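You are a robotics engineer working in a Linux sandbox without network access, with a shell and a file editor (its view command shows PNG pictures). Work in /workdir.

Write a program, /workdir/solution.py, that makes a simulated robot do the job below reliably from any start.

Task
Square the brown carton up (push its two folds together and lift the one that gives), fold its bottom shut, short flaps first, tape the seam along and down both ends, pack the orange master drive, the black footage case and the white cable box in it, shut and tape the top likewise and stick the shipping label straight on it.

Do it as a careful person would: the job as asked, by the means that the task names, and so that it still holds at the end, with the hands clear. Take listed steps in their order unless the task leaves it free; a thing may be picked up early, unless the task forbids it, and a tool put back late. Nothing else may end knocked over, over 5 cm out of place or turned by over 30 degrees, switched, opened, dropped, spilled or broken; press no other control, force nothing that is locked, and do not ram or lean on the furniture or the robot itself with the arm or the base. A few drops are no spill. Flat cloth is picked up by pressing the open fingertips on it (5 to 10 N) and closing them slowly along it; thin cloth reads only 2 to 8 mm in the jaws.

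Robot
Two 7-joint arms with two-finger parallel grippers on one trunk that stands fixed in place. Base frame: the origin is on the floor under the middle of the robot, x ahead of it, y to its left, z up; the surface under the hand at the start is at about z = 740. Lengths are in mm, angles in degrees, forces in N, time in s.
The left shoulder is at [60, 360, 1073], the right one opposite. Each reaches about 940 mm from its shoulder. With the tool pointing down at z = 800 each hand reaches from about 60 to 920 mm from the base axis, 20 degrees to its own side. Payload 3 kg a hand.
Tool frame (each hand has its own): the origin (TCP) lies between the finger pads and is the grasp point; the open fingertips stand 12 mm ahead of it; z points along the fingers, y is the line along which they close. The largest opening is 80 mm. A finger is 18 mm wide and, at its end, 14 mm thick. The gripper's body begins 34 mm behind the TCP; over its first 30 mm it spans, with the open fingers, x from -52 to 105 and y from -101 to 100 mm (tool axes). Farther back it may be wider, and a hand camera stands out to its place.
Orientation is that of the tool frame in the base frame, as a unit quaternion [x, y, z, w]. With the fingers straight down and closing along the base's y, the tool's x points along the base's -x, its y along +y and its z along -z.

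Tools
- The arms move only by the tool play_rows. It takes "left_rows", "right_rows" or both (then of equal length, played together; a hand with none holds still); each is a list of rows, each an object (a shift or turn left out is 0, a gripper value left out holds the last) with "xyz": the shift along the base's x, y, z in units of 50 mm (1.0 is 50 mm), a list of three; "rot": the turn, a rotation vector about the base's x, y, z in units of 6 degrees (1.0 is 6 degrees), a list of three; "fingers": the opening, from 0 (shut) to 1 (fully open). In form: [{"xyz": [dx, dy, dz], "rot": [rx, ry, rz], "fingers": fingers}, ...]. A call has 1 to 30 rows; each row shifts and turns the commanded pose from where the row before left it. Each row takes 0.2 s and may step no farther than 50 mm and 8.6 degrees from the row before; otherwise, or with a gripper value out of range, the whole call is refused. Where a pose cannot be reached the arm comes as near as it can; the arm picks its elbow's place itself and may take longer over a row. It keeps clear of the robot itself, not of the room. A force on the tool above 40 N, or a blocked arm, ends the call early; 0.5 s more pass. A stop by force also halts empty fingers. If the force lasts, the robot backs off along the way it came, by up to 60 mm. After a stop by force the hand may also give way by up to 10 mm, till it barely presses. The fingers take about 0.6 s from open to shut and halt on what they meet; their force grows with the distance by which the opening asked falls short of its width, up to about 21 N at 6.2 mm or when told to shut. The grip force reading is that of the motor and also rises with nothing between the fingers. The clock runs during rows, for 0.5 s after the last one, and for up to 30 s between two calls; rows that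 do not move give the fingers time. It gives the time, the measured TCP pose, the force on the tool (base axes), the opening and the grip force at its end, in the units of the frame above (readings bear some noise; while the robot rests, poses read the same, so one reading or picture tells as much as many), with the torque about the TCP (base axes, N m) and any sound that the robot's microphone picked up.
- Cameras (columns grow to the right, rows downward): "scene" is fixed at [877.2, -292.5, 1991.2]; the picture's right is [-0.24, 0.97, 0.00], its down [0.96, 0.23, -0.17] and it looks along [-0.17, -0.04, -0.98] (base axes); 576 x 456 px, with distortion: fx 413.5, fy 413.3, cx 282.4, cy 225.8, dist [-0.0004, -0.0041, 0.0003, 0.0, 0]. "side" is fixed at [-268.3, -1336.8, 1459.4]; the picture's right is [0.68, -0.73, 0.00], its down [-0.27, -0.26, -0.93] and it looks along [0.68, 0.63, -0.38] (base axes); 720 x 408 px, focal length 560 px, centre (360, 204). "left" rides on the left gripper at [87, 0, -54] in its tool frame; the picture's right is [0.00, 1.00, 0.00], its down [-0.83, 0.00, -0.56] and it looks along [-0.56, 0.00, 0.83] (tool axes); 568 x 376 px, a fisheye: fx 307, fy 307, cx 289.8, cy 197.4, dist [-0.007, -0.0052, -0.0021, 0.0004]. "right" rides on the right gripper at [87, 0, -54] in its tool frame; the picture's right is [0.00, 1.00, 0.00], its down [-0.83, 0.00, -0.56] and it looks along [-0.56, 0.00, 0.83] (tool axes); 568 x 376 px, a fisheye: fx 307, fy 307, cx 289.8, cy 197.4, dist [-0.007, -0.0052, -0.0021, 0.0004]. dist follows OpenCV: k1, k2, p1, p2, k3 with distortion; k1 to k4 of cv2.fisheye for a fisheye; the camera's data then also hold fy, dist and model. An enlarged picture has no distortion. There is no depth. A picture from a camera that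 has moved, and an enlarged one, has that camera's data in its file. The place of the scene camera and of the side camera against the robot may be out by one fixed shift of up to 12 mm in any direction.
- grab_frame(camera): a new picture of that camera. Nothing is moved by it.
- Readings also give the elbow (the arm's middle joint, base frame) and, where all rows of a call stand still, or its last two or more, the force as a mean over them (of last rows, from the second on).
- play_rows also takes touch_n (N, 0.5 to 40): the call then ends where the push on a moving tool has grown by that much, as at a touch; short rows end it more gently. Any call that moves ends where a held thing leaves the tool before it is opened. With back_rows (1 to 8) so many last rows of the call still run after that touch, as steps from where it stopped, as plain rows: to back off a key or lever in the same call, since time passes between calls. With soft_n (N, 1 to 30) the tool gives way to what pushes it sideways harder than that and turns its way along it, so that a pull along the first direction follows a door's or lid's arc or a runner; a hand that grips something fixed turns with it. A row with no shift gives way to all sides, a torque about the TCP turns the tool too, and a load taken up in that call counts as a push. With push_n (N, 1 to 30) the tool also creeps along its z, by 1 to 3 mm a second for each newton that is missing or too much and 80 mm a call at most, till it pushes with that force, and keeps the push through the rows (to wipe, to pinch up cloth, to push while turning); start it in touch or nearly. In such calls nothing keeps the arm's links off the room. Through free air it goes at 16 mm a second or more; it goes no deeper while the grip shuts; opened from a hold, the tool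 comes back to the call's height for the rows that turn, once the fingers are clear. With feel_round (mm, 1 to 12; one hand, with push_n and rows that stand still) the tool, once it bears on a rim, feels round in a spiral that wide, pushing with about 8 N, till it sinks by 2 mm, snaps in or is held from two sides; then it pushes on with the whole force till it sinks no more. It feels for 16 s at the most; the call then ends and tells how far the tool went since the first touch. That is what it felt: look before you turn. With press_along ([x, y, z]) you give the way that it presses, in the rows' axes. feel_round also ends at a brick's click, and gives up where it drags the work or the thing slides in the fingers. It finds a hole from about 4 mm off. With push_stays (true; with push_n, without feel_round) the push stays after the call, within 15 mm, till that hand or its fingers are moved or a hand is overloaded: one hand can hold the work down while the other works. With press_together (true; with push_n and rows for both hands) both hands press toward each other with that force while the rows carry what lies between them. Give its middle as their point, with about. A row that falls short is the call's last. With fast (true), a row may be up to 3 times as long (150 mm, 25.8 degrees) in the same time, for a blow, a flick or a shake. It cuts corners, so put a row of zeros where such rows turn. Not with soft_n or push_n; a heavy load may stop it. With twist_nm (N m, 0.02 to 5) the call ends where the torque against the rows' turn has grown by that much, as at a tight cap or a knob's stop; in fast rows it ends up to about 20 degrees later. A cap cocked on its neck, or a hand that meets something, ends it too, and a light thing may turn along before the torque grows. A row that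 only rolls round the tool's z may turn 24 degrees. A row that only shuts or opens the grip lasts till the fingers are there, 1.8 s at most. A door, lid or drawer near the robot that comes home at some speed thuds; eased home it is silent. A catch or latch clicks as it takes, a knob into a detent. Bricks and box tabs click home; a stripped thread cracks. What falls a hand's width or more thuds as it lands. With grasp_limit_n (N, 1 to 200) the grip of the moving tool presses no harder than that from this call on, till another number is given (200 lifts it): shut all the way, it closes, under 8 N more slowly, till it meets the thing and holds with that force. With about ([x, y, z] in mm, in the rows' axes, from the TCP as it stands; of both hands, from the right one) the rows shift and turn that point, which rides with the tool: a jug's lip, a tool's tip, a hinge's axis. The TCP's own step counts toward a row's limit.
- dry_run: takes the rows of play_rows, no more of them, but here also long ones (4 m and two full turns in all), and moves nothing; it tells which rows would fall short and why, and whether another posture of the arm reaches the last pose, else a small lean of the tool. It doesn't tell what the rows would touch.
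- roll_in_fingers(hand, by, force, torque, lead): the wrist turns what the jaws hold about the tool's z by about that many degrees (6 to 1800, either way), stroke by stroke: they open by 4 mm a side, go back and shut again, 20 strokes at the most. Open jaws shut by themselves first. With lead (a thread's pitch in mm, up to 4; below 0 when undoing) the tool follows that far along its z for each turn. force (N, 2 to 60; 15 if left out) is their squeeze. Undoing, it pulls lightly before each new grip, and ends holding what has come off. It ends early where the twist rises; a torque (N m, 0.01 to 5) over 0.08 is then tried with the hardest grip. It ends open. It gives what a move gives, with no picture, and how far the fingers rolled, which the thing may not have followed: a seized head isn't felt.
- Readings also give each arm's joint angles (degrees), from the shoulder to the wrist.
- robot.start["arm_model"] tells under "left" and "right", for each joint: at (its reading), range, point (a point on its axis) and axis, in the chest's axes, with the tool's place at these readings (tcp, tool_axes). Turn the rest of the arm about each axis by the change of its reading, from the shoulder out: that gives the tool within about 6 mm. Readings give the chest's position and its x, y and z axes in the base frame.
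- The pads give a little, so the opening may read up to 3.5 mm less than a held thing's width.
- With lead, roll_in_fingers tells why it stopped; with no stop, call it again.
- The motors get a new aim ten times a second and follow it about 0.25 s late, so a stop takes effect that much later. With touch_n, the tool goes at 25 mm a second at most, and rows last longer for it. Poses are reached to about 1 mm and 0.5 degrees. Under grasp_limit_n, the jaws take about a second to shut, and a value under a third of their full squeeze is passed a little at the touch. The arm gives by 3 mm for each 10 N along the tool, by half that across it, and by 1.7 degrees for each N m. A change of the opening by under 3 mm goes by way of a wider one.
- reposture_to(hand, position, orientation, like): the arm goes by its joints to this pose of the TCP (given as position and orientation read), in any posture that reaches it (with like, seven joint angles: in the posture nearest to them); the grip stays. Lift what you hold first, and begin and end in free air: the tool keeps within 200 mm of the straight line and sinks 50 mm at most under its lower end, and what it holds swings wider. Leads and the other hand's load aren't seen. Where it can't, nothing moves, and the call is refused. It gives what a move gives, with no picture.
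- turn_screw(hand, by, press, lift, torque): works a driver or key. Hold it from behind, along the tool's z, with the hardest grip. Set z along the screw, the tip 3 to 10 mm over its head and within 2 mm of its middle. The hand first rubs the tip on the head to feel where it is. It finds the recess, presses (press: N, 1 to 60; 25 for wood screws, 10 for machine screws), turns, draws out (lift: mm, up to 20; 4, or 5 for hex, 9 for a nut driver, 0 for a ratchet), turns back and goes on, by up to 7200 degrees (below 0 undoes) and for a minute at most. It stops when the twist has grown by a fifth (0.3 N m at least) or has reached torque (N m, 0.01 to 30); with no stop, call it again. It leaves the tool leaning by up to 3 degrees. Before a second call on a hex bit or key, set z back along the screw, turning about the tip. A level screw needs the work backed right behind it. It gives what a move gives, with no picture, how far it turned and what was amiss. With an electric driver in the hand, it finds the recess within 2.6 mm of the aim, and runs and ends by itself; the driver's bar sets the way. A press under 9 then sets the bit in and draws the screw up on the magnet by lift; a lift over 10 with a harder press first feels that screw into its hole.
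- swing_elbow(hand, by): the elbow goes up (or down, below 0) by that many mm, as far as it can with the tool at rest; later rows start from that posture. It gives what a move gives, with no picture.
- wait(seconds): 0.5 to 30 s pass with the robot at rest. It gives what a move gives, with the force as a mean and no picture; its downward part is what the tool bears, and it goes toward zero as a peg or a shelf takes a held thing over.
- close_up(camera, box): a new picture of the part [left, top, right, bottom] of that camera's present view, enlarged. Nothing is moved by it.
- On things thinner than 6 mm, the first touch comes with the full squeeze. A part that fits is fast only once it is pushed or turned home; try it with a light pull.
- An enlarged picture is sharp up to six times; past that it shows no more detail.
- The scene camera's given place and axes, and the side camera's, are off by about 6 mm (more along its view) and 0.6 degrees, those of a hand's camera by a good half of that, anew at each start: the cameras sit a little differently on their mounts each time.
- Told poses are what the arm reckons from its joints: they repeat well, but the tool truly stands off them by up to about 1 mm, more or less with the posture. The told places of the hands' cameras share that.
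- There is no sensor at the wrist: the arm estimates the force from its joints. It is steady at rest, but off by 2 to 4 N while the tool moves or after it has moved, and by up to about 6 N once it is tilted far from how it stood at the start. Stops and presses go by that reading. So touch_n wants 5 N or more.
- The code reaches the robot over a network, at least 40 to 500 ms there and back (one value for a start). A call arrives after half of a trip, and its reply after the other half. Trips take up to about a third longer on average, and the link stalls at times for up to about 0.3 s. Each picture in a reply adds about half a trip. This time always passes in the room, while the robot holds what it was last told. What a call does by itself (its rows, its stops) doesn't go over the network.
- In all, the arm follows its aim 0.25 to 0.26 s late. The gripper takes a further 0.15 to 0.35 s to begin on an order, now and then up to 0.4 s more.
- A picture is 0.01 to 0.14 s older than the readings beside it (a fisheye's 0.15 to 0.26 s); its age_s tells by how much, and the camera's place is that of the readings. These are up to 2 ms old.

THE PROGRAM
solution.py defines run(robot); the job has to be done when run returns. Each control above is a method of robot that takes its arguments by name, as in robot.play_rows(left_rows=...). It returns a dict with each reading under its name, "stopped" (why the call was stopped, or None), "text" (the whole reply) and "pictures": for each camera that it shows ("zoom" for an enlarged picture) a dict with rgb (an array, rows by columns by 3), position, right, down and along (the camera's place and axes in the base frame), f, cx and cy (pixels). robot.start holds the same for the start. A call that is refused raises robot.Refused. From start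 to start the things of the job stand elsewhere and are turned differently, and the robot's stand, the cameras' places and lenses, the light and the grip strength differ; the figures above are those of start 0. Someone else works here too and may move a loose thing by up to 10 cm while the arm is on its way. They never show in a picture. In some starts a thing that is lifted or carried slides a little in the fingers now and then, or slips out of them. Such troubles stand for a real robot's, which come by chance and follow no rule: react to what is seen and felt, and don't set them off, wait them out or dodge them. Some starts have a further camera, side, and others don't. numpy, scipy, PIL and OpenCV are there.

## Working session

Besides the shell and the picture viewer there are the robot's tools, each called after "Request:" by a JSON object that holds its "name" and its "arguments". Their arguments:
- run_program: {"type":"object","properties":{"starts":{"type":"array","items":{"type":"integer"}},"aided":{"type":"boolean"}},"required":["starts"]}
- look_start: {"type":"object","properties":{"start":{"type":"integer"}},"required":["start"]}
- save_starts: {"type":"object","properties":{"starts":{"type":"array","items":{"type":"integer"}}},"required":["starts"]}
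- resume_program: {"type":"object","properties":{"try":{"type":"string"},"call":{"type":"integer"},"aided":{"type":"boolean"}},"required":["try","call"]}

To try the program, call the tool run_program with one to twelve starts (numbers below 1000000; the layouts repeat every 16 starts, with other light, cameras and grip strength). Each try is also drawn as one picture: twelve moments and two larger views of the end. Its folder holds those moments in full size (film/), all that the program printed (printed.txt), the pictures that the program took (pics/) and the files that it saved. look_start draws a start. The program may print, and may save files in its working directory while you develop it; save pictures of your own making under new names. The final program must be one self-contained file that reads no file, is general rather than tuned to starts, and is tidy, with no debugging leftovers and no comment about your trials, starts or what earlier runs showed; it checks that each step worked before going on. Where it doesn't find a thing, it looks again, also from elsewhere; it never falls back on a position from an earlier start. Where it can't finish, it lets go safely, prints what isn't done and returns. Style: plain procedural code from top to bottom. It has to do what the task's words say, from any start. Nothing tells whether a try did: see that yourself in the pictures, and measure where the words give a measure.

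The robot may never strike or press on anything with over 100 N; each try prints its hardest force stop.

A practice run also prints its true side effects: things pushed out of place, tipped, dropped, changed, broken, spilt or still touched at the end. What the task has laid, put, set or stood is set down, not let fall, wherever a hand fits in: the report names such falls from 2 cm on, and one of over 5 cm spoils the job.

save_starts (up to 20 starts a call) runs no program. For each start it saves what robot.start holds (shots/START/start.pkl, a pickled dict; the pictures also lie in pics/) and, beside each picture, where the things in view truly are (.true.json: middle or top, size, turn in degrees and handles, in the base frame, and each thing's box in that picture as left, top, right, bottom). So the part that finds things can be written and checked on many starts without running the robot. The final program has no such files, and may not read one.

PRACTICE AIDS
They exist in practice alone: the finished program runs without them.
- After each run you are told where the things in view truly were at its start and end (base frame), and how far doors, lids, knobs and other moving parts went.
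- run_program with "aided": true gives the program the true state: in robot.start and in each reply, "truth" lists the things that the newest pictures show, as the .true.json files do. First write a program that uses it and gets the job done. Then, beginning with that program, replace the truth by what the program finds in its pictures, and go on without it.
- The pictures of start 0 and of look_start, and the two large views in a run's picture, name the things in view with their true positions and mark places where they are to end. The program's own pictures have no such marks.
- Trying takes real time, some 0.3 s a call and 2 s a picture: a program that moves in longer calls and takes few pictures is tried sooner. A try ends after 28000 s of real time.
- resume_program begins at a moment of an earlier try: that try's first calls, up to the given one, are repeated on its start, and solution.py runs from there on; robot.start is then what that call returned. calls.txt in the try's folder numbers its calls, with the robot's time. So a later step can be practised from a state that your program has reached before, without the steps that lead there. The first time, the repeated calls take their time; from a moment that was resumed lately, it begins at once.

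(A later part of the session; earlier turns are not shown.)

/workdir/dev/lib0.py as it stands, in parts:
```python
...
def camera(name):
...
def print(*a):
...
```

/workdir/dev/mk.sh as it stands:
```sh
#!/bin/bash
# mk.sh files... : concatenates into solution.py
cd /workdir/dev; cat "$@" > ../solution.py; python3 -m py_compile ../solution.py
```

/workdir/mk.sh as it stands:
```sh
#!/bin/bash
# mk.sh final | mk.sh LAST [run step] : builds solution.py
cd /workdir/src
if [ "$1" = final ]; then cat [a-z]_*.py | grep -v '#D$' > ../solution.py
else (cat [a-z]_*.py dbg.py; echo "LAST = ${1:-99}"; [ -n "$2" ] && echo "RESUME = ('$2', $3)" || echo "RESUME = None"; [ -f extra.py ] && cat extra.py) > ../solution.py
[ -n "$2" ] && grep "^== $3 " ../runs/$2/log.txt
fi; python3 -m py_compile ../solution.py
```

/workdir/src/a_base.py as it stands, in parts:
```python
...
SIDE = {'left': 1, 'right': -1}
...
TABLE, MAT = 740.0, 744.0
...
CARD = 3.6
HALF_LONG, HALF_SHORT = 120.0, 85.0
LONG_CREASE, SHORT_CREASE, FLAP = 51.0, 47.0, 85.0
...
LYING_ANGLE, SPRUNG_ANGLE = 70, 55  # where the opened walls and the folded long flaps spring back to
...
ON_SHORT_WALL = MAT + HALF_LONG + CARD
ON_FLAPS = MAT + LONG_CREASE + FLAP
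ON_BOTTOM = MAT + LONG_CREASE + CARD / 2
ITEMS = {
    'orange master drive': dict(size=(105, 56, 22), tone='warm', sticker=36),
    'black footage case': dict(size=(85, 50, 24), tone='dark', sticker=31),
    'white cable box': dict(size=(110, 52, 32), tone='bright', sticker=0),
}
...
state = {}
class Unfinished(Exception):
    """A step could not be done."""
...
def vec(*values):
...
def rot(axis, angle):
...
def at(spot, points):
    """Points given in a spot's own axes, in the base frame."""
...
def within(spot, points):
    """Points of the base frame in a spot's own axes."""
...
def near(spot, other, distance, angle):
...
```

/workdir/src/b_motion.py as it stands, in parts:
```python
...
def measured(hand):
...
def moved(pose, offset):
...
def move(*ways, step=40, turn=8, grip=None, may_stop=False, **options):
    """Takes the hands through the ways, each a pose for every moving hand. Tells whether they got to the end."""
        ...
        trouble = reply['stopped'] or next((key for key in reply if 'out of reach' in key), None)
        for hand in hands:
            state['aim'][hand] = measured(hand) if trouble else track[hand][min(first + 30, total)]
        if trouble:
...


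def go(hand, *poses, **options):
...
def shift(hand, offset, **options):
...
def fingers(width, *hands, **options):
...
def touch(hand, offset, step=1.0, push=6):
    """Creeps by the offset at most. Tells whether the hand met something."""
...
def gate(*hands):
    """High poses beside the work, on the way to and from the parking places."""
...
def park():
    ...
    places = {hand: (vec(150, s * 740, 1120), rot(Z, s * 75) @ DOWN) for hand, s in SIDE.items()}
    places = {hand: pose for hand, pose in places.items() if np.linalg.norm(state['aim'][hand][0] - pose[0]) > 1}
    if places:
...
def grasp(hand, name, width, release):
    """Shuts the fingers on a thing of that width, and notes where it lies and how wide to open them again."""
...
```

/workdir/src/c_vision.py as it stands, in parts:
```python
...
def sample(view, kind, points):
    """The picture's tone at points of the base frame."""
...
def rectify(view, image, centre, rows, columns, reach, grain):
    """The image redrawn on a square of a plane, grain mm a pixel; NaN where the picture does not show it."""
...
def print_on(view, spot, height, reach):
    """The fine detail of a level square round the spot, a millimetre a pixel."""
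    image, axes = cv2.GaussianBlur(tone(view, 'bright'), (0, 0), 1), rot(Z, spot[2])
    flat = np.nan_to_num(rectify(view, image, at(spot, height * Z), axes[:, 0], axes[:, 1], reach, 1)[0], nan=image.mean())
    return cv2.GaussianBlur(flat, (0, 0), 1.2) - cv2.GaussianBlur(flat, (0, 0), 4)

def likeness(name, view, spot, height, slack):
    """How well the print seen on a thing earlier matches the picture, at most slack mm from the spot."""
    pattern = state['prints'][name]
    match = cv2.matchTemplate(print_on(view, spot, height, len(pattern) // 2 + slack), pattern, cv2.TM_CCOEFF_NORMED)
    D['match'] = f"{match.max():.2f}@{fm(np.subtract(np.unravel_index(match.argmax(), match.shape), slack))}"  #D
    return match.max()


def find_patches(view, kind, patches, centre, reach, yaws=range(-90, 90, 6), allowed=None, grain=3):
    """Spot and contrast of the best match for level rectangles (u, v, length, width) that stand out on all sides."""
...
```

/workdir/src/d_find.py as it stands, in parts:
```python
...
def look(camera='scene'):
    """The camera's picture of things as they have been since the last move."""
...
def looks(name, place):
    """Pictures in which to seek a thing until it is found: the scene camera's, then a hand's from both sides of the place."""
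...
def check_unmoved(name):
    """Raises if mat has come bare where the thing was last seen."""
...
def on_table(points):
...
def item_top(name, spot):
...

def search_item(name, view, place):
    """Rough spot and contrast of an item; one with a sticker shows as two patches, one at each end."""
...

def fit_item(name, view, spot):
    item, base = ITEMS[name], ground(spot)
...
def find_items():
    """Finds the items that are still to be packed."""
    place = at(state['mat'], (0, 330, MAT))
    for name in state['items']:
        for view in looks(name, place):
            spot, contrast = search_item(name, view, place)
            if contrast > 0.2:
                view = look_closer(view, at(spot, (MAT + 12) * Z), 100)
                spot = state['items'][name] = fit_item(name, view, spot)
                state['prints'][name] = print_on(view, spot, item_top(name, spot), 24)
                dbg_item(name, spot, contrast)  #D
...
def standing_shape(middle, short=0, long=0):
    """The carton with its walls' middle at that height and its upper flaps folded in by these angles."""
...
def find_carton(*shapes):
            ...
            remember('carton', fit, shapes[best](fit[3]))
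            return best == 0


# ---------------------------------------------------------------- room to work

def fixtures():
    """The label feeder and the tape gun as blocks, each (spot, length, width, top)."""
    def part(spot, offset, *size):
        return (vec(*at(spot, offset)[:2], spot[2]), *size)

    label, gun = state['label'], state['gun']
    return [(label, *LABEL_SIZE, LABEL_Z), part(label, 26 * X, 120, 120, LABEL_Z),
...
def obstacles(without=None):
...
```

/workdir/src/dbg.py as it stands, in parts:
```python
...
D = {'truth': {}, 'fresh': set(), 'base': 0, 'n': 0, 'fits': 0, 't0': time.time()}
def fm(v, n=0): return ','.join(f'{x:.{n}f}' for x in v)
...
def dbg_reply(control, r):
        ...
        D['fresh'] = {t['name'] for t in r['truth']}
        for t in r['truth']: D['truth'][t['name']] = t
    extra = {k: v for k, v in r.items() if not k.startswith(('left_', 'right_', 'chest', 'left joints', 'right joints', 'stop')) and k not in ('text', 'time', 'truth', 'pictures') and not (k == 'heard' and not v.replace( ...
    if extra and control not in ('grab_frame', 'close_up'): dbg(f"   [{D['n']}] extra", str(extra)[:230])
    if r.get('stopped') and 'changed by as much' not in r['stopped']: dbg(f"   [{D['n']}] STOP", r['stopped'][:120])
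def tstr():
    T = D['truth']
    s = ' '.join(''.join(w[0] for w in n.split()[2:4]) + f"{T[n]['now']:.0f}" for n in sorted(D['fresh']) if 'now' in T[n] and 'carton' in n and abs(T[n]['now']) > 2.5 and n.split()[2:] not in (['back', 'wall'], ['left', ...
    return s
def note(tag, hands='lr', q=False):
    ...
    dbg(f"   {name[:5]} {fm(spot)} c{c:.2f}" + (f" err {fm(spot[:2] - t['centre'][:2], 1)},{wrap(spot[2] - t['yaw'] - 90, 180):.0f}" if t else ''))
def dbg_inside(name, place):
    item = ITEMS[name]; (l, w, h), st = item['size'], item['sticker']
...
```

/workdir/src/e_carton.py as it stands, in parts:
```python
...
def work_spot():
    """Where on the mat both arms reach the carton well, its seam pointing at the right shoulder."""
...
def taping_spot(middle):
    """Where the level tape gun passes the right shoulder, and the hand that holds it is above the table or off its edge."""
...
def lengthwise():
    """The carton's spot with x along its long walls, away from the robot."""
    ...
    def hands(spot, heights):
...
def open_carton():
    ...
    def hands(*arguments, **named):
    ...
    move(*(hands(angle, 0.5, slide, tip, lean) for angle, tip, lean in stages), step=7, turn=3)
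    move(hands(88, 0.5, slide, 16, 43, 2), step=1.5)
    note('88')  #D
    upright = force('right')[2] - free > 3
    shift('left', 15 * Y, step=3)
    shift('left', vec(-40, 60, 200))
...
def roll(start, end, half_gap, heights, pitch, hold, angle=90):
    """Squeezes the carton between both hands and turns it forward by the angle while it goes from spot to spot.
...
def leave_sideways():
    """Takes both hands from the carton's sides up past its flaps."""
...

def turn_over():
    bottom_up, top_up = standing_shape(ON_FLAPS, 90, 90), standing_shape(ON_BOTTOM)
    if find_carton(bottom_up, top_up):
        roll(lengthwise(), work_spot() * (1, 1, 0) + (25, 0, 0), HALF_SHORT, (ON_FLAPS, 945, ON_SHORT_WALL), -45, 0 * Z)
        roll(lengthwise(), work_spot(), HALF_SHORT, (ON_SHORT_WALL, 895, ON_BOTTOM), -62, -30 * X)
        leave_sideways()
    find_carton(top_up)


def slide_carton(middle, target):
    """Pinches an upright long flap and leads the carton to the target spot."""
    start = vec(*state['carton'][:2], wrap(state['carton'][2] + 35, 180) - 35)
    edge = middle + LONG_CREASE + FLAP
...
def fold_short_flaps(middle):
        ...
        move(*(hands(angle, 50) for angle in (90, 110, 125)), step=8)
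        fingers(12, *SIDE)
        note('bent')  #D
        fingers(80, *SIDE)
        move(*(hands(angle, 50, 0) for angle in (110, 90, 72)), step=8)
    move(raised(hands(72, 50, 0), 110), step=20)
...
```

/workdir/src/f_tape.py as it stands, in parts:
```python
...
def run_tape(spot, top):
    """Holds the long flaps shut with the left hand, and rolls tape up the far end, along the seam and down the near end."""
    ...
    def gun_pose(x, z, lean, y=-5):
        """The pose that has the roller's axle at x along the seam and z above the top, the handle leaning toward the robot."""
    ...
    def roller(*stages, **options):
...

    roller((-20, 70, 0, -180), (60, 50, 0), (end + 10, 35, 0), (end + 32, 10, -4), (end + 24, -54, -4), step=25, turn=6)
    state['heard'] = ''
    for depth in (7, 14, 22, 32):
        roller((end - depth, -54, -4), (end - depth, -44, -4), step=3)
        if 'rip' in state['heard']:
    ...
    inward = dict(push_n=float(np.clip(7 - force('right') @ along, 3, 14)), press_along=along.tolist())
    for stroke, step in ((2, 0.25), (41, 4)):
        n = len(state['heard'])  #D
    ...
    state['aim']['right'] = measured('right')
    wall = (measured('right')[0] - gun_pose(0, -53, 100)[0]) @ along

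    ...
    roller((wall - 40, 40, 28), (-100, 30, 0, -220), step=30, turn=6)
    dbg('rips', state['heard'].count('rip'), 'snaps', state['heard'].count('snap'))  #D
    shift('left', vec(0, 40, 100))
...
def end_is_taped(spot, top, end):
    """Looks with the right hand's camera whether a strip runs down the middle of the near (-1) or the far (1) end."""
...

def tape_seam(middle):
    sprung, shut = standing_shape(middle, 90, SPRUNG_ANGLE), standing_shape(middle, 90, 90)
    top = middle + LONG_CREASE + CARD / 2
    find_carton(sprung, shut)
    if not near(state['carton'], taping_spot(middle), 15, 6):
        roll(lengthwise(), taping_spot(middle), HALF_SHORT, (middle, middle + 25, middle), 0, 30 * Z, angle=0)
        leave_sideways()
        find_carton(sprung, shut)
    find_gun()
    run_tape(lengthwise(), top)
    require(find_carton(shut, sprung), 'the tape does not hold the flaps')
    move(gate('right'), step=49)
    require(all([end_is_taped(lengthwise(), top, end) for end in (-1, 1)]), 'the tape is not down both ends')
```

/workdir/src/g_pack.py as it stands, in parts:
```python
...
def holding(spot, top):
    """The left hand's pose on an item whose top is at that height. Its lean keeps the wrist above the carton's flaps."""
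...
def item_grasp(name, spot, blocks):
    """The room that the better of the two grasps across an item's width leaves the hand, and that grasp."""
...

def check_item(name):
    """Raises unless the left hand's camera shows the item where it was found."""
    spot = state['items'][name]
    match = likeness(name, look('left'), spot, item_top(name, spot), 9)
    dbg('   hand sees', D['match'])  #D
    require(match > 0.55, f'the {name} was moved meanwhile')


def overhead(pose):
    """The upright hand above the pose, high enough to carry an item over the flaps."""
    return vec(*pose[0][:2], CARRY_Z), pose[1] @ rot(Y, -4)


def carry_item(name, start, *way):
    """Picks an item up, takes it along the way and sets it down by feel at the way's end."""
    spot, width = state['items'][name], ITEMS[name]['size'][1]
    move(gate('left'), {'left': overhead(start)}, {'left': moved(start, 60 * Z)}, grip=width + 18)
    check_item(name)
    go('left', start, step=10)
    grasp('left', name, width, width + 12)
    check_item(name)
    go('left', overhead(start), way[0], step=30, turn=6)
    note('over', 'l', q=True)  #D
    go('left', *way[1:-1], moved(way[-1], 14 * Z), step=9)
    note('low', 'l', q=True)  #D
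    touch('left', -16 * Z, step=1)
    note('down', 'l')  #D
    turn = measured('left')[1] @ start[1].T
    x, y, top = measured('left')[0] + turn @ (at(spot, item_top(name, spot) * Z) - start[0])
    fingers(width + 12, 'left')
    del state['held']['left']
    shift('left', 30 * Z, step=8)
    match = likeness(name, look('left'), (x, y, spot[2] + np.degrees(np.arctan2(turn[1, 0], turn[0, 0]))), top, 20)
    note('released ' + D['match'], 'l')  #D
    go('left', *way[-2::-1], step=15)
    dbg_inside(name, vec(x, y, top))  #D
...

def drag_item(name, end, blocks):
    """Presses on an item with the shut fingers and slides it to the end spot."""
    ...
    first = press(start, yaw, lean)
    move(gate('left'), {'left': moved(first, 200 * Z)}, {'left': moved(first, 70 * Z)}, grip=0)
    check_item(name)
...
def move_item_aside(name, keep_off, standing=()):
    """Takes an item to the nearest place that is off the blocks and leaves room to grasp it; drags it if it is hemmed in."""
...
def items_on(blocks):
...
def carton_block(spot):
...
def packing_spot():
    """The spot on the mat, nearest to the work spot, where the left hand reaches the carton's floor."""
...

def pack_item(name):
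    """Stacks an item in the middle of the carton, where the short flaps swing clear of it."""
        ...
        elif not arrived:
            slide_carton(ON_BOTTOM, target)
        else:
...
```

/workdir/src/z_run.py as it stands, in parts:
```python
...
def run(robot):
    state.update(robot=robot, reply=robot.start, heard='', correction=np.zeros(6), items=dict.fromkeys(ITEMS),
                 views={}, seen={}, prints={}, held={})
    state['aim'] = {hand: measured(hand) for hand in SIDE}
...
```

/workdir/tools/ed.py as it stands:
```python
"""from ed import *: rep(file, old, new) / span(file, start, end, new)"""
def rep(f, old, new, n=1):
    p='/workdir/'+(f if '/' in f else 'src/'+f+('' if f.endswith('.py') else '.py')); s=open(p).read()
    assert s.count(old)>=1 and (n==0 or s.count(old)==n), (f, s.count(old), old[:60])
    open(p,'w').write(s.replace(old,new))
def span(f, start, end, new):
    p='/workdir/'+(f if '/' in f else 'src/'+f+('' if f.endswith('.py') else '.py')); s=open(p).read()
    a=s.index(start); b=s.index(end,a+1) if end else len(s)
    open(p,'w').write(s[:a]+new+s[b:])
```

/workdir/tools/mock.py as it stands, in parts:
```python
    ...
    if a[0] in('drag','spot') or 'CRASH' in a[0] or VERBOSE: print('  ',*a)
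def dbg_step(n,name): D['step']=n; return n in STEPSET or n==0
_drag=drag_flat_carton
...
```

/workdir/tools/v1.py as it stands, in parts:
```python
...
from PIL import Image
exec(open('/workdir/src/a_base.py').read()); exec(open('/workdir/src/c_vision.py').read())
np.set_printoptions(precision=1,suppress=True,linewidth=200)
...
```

View /workdir/pics/m.png

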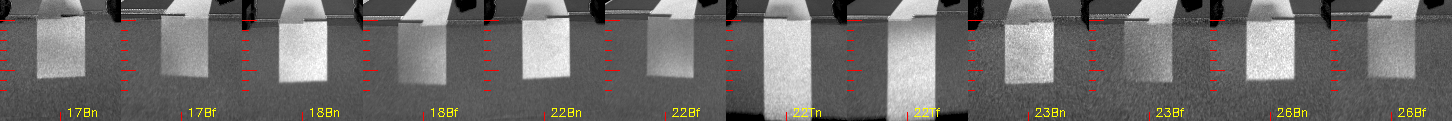

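```bash
cd /workdir && cat > /tmp/ed4.py <<'EOF'
from ed import *
rep('b_motion', '''        for hand in hands:
            state['aim'][hand] = measured(hand) if trouble''', '''        for hand in SIDE if reply['stopped'] else hands:
            state['aim'][hand] = measured(hand) if trouble''')
rep('b_motion', "[0] - pose[0]) > 1}", "[0] - pose[0]) > 10}")
rep('e_carton', "        fingers(12, *SIDE)\n", "        fingers(15, *SIDE, may_stop=True)\n")
rep('e_carton', "        fingers(80, *SIDE)\n        move(*(hands(angle, 50, 0) for angle in (110, 90, 72)), step=8)", "        fingers(80, *SIDE, may_stop=True)\n        move(*(hands(angle, 50, 0) for angle in (110, 90, 72)), step=8, grip=80)")
rep('e_carton', "slide, 16, 43, 2), step=1.5)", "slide, 16, 43, 1), step=1.5)")
rep('e_carton', "shift('left', 15 * Y, step=3)", "shift('left', 15 * Y, step=2, may_stop=True)")
span('c_vision', 'def likeness(', 'def find_patches', '''def likeness(name, view, spot, height, slack):
    """How well the print seen on a thing earlier matches the picture, at most slack mm from the spot."""
    pattern = state['prints'][name]
    shown = print_on(view, spot, height, len(pattern) // 2 + slack)
    return max(cv2.matchTemplate(cv2.resize(shown, None, fx=scale, fy=scale), pattern, cv2.TM_CCOEFF_NORMED).max()
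               for scale in (0.92, 0.96, 1, 1.04, 1.08))


''')
span('c_vision', "    flat = np.nan_to_num(rectify(view, image, at(spot, height * Z)", '\n\ndef likeness', '''    flat = np.nan_to_num(rectify(view, image, at(spot, height * Z), axes[:, 0], axes[:, 1], reach + 8, 1)[0], nan=image.mean())
    return (cv2.GaussianBlur(flat, (0, 0), 1.2) - cv2.GaussianBlur(flat, (0, 0), 3))[8:-8, 8:-8]
''')
rep('d_find', "item_top(name, spot), 24)", "item_top(name, spot), 20)")
span('d_find', 'def search_item(', 'def fit_item', '''def search_item(name, view, place, reach, allowed=None):
    """Rough spot and contrast of an item; one with a sticker shows as two patches, one at each end."""
    item = ITEMS[name]
    (length, width, height), sticker = item['size'], item['sticker']
    ends = [(s * (length + sticker) / 4, 0, (length - sticker) / 2, width) for s in (-1, 1)]
    return find_patches(view, item['tone'], ends if sticker else [(0, 0, length, width)], place + (height - 4) * Z, reach,
                        allowed=allowed)


''')
rep('d_find', '''    place = at(state['mat'], (0, 330, MAT))
    for name in state['items']:
        for view in looks(name, place):
            spot, contrast = search_item(name, view, place)
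''', '''    def off_feeder(points):
        return on_table(points) & (np.abs(within(state['label'], points)[..., :2] - (26, 0)).max(-1) > 70)

    place = at(state['mat'], (0, 330, MAT))
    for name in state['items']:
        for view in looks(name, place):
            spot, contrast = search_item(name, view, place, 480, off_feeder)
''')
rep('d_find', '''            return best == 0

''', '''            return best == 0


def upper_face_is_shut(top):
    """Whether the carton shows neither a dark gap nor a shaded inside at that height."""
    face = [(x, y, top) for x in range(-102, 103, 3) for y in range(-69, 70, 3)]
    darkest, usual = np.percentile(sample(look(), 'bright', at(state['carton'], face)), (2, 50))
    dbg(f'   face {usual - darkest:.2f}')  #D
    return usual - darkest < 0.3

''')
span('e_carton', 'def turn_over():', 'def slide_carton', '''def turn_over():
    bottom_up, top_up = standing_shape(ON_FLAPS, 90, 90), standing_shape(ON_BOTTOM)
    find_carton(bottom_up)
    if upper_face_is_shut(ON_FLAPS + LONG_CREASE):
        roll(lengthwise(), work_spot() * (1, 1, 0) + (25, 0, 0), HALF_SHORT, (ON_FLAPS, 945, ON_SHORT_WALL), -45, 0 * Z)
        roll(lengthwise(), work_spot(), HALF_SHORT, (ON_SHORT_WALL, 895, ON_BOTTOM), -62, -30 * X)
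        leave_sideways()
    find_carton(top_up)
    require(not upper_face_is_shut(ON_FLAPS + LONG_CREASE), 'the carton is not open at the top')


''')
span('f_tape', 'def tape_seam(middle):', None, '''def tape_seam(middle):
    top = middle + LONG_CREASE + CARD / 2

    def flaps_are_shut():
        find_carton(standing_shape(middle, 90, 90))
        shut = upper_face_is_shut(top)
        if not shut:
            find_carton(standing_shape(middle, 90, SPRUNG_ANGLE))
        return shut

    flaps_are_shut()
    if not near(state['carton'], taping_spot(middle), 15, 6):
        roll(lengthwise(), taping_spot(middle), HALF_SHORT, (middle, middle + 25, middle), 0, 30 * Z, angle=0)
        leave_sideways()
        flaps_are_shut()
    find_gun()
    run_tape(lengthwise(), top)
    require(flaps_are_shut(), 'the tape does not hold the flaps')
    move(gate('right'), step=49)
    require(all([end_is_taped(lengthwise(), top, end) for end in (-1, 1)]), 'the tape is not down both ends')
''')
rep('f_tape', "(end + 24, -54, -4)", "(end + 24, -46, -4)")
rep('f_tape', "roller((end - depth, -54, -4), (end - depth, -44, -4), step=3)", "roller((end - depth, -47, -4), (end - depth, -38, -4), step=3)")
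rep('f_tape', "((2, 0.25), (41, 4))", "((2, 0.25), (36, 4))")
span('f_tape', "    wall = (measured", "    dbg('rips'", '''    wall = (measured('right')[0] - gun_pose(0, -48, 100)[0]) @ along

    dbg('heard', state['heard'].replace('rip', 'r').replace(', ', ''))  #D
    state['heard'] = ''
    roller((wall - 1, -48, 87), (wall - 1, -48, 73), (wall, -48, 60), step=10, turn=4)
    for depth, lean in ((2, 45), (4, 38), (6, 30)):
        if 'snap' not in state['heard']:
            roller((wall + depth, -48, lean), step=10, turn=4)
            note(f'cut {lean} wall {wall + end:.1f}', 'r')  #D
    roller((wall - 35, -46, 40), step=6)
    roller((wall - 40, 40, 28), (-100, 30, 0, -220), step=30, turn=6)
''')
span('g_pack', 'def check_item(name):', 'def overhead(pose):', '''def check_item(name):
    """Raises unless the left hand's camera shows the item at its spot, or a second search has borne that spot out."""
    spot = state['items'][name]
    match = likeness(name, look('left'), spot, item_top(name, spot), 10)
    dbg(f'   hand sees {match:.2f}')  #D
    if match < 0.56 and not near(spot, state['doubted'], 4, 4):
        state['doubted'] = spot
        raise Unfinished(f'the {name} is not where it was found')


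''')
span('g_pack', 'def carry_item(name, start, *way):', 'def drag_item(', '''def carry_item(name, start, *way):
    """Picks an item up, takes it along the way and sets it down by feel at the way's end."""
    width = ITEMS[name]['size'][1]
    move(gate('left'), *({'left': pose} for pose in (overhead(start), moved(start, 65 * Z), moved(start, 60 * Z))), grip=width + 18)
    check_item(name)
    go('left', start, step=10)
    grasp('left', name, width, width + 12)
    state['lifted'] = name
    go('left', overhead(start), way[0], step=30, turn=6)
    note('over', 'l', q=True)  #D
    check_unmoved('carton')
    go('left', *way[1:-1], moved(way[-1], 14 * Z), step=9)
    note('low', 'l', q=True)  #D
    touch('left', -16 * Z, step=1)
    note('down', 'l')  #D
    fingers(width + 12, 'left')
    del state['held']['left']
    shift('left', 30 * Z, step=8)
    go('left', *way[-2::-1], step=15)


''')
rep('g_pack', "    move(gate('left'), {'left': moved(first, 200 * Z)}, {'left': moved(first, 70 * Z)}, grip=0)", "    move(gate('left'), *({'left': moved(first, height * Z)} for height in (200, 75, 70)), grip=0)")
span('g_pack', 'def pack_item(name):', None, '''def stack_base():
    return MAT + CARD + sum(item['size'][2] for name, item in ITEMS.items() if name not in state['items'])


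def way_in(name):
    """The left hand's poses from above the carton down to the item's place on the stack."""
    spot = lengthwise()
    release = holding((*at(spot, -12 * Y)[:2], spot[2] - 90), stack_base() + ITEMS[name]['size'][2])
    entry = overhead(moved(release, rot(Z, spot[2]) @ (0, -5, 0)))
    return entry, moved(entry, -130 * Z), release


def is_packed(name):
    """Looks into the carton with the left hand's camera."""
    go('left', way_in(name)[0], step=49)
    contrast = search_item(name, look('left'), at(state['carton'], stack_base() * Z), 80)[1]
    dbg(f'   inside {contrast:.2f}', [round(search_item(n, look('left'), at(state['carton'], stack_base() * Z), 80)[1], 2) for n in state['items'] if n != name])  #D
    return contrast > 0.22


def pack_item(name):
    """Stacks an item in the middle of the carton, where the short flaps swing clear of it."""
    target = packing_spot()
    if state['lifted'] == name:
        find_carton(standing_shape(ON_BOTTOM))
        move(gate('left'), {'left': moved(way_in(name)[0], 60 * Z)}, step=49)
        if is_packed(name):
            del state['items'][name]
            return
    for _ in range(7):
        find_carton(standing_shape(ON_BOTTOM))
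        find_label()
        find_items()
        spot = lengthwise()
        arrived = near(spot, target, 10, 8)
        route = [carton_block(step) for step in np.linspace(spot, target, 1 if arrived else 4)]
        free, pose = item_grasp(name, state['items'][name], obstacles(name) + route[-1:])
        in_the_way = ([] if arrived else items_on(route)) + ([] if free > 4 else [name])
        if in_the_way:
            move_item_aside(in_the_way[0], route, route[:1])
        elif not arrived:
            slide_carton(ON_BOTTOM, target)
        else:
            carry_item(name, pose, *way_in(name))
            require(is_packed(name), f'the {name} does not show in the carton')
            del state['items'][name]
            return
    raise Unfinished(f'there is no room to grasp the {name}')
''')
rep('z_run', "views={}, seen={}, prints={}, held={})", "views={}, seen={}, prints={}, held={}, lifted=None, doubted=np.zeros(3))")
span('dbg', 'def dbg_inside(name, place):', 'def dbg_step', '')
rep('dbg', '''        for t in r['truth']: D['truth'][t['name']] = t
''', '''        for t in r['truth']:
            D['truth'][t['name']] = t
            if 'carton' not in t['name'] and 'centre' in t:
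                was = D.setdefault('was', {}).setdefault(t['name'], (t['centre'], D['n'])); d = np.subtract(t['centre'], was[0])
                inhand = any(np.linalg.norm(np.subtract(r.get(h + '_position', state['reply'][h + '_position']), t['centre'])) < 70 for h in state['held'])
                if np.linalg.norm(d) > 3.5 and not inhand: dbg(f"   [{was[1]}-{D['n']}] SHIFTED {t['name']} by {fm(d)} to {fm(t['centre'])} yaw {t.get('yaw')} tilt {t.get('tilt')}")
                D['was'][t['name']] = (t['centre'] if np.linalg.norm(d) > 3.5 else was[0], D['n'])
''')
EOF
PYTHONPATH=tools:$PYTHONPATH python3 /tmp/ed4.py && ./mk.sh 99 && cat > /tmp/t3.py <<'EOF'
import sys,re; sys.path.insert(0,'/workdir/tools')
import pics; from pics import *
for s in (17,18,20,22,23,26):
    run=f'040_start{s}'; load_state(run); step=0; out=''
    calls=[l.split() for l in open(f'/workdir/runs/{run}/calls.txt')]
    scenes=[(json.load(open(f'/workdir/runs/{run}/pics/{n}.json')),int(n[:3])) for n in names(run) if n.endswith('scene')]
    fits={}
    for l in open(f'/workdir/runs/{run}/log.txt'):
        if l.startswith('=='): step=int(l.split()[1])
        m=re.match(r'\[(\d+)\] carton (\S+)',l)
        if m and step in (4,5,10):
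            f=cv2.resize(cv2.imread(f'/workdir/runs/{run}/fit{int(m[1]):03d}.jpg'),(48,38),interpolation=cv2.INTER_AREA).astype(float)
            z=min((n for n in names(run) if n.endswith('zoom') and 0<=int(n[:3])-int(m[1])<70),key=lambda n:np.abs(cv2.resize(cv2.imread(f'/workdir/runs/{run}/pics/{n}.png'),(48,38),interpolation=cv2.INTER_AREA)-f).mean())
            v=pic(run,max(n for _,n in scenes if n<int(z[:3]))); spot=vec(*map(float,m[2].split(',')))[:3]; top=932 if step<6 else 850
            face = [(x, y, top) for x in range(-102, 103, 3) for y in range(-69, 70, 3)]
            a,b=np.percentile(sample(v,'bright',at(spot,face)),(2,50)); out+=f' {step}:{b-a:.2f}'
    print(s,out)
EOF
python3 /tmp/t3.py; sed -i 's/^def find_carton(\*shapes).*/&\ndef upper_face_is_shut(top): return True/' tools/mock.py; python3 tools/mock.py "[11]" | cut -c1-170
```

```text
17  4:1.98 4:0.21 5:0.20 5:1.05
18  4:2.38 4:0.10 5:0.10 5:1.15
20  4:1.99 4:0.09 4:0.09 4:0.09 4:0.09 4:0.09 4:0.09 4:0.09
22  4:2.35 4:0.28 5:0.29 5:0.85 10:1.38 10:0.27
23  4:2.29 4:0.11 5:0.11 5:1.14
26  4:2.38 4:0.07 5:0.07 5:0.07
11 work [ 595.  -279.     8.6] pack [ 510. -219.   32.] 733
Could not pack the orange master drive: the orange master drive is not where it was found
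Could not pack the black footage case: the black footage case is not where it was found
   spot white cable box [531.  87. 210.] [507.5  95.6 210. ] -7 30
   drag white cable box [531.  87. 210.] [507.5  95.6 210. ] 0 0
Could not pack the white cable box: the white cable box is not where it was found
   spot white cable box [531.  87. 210.] [507.5  95.6 210. ] -7 30
   drag white cable box [531.  87. 210.] [507.5  95.6 210. ] 0 0
Could not pack the white cable box: the white cable box is not where it was found
sim time 965
```

```bash
cd /workdir && sed -i 's/return usual - darkest < 0.3/return usual - darkest < 0.55/' src/d_find.py && ./mk.sh 99
```

```text
(no output)
```

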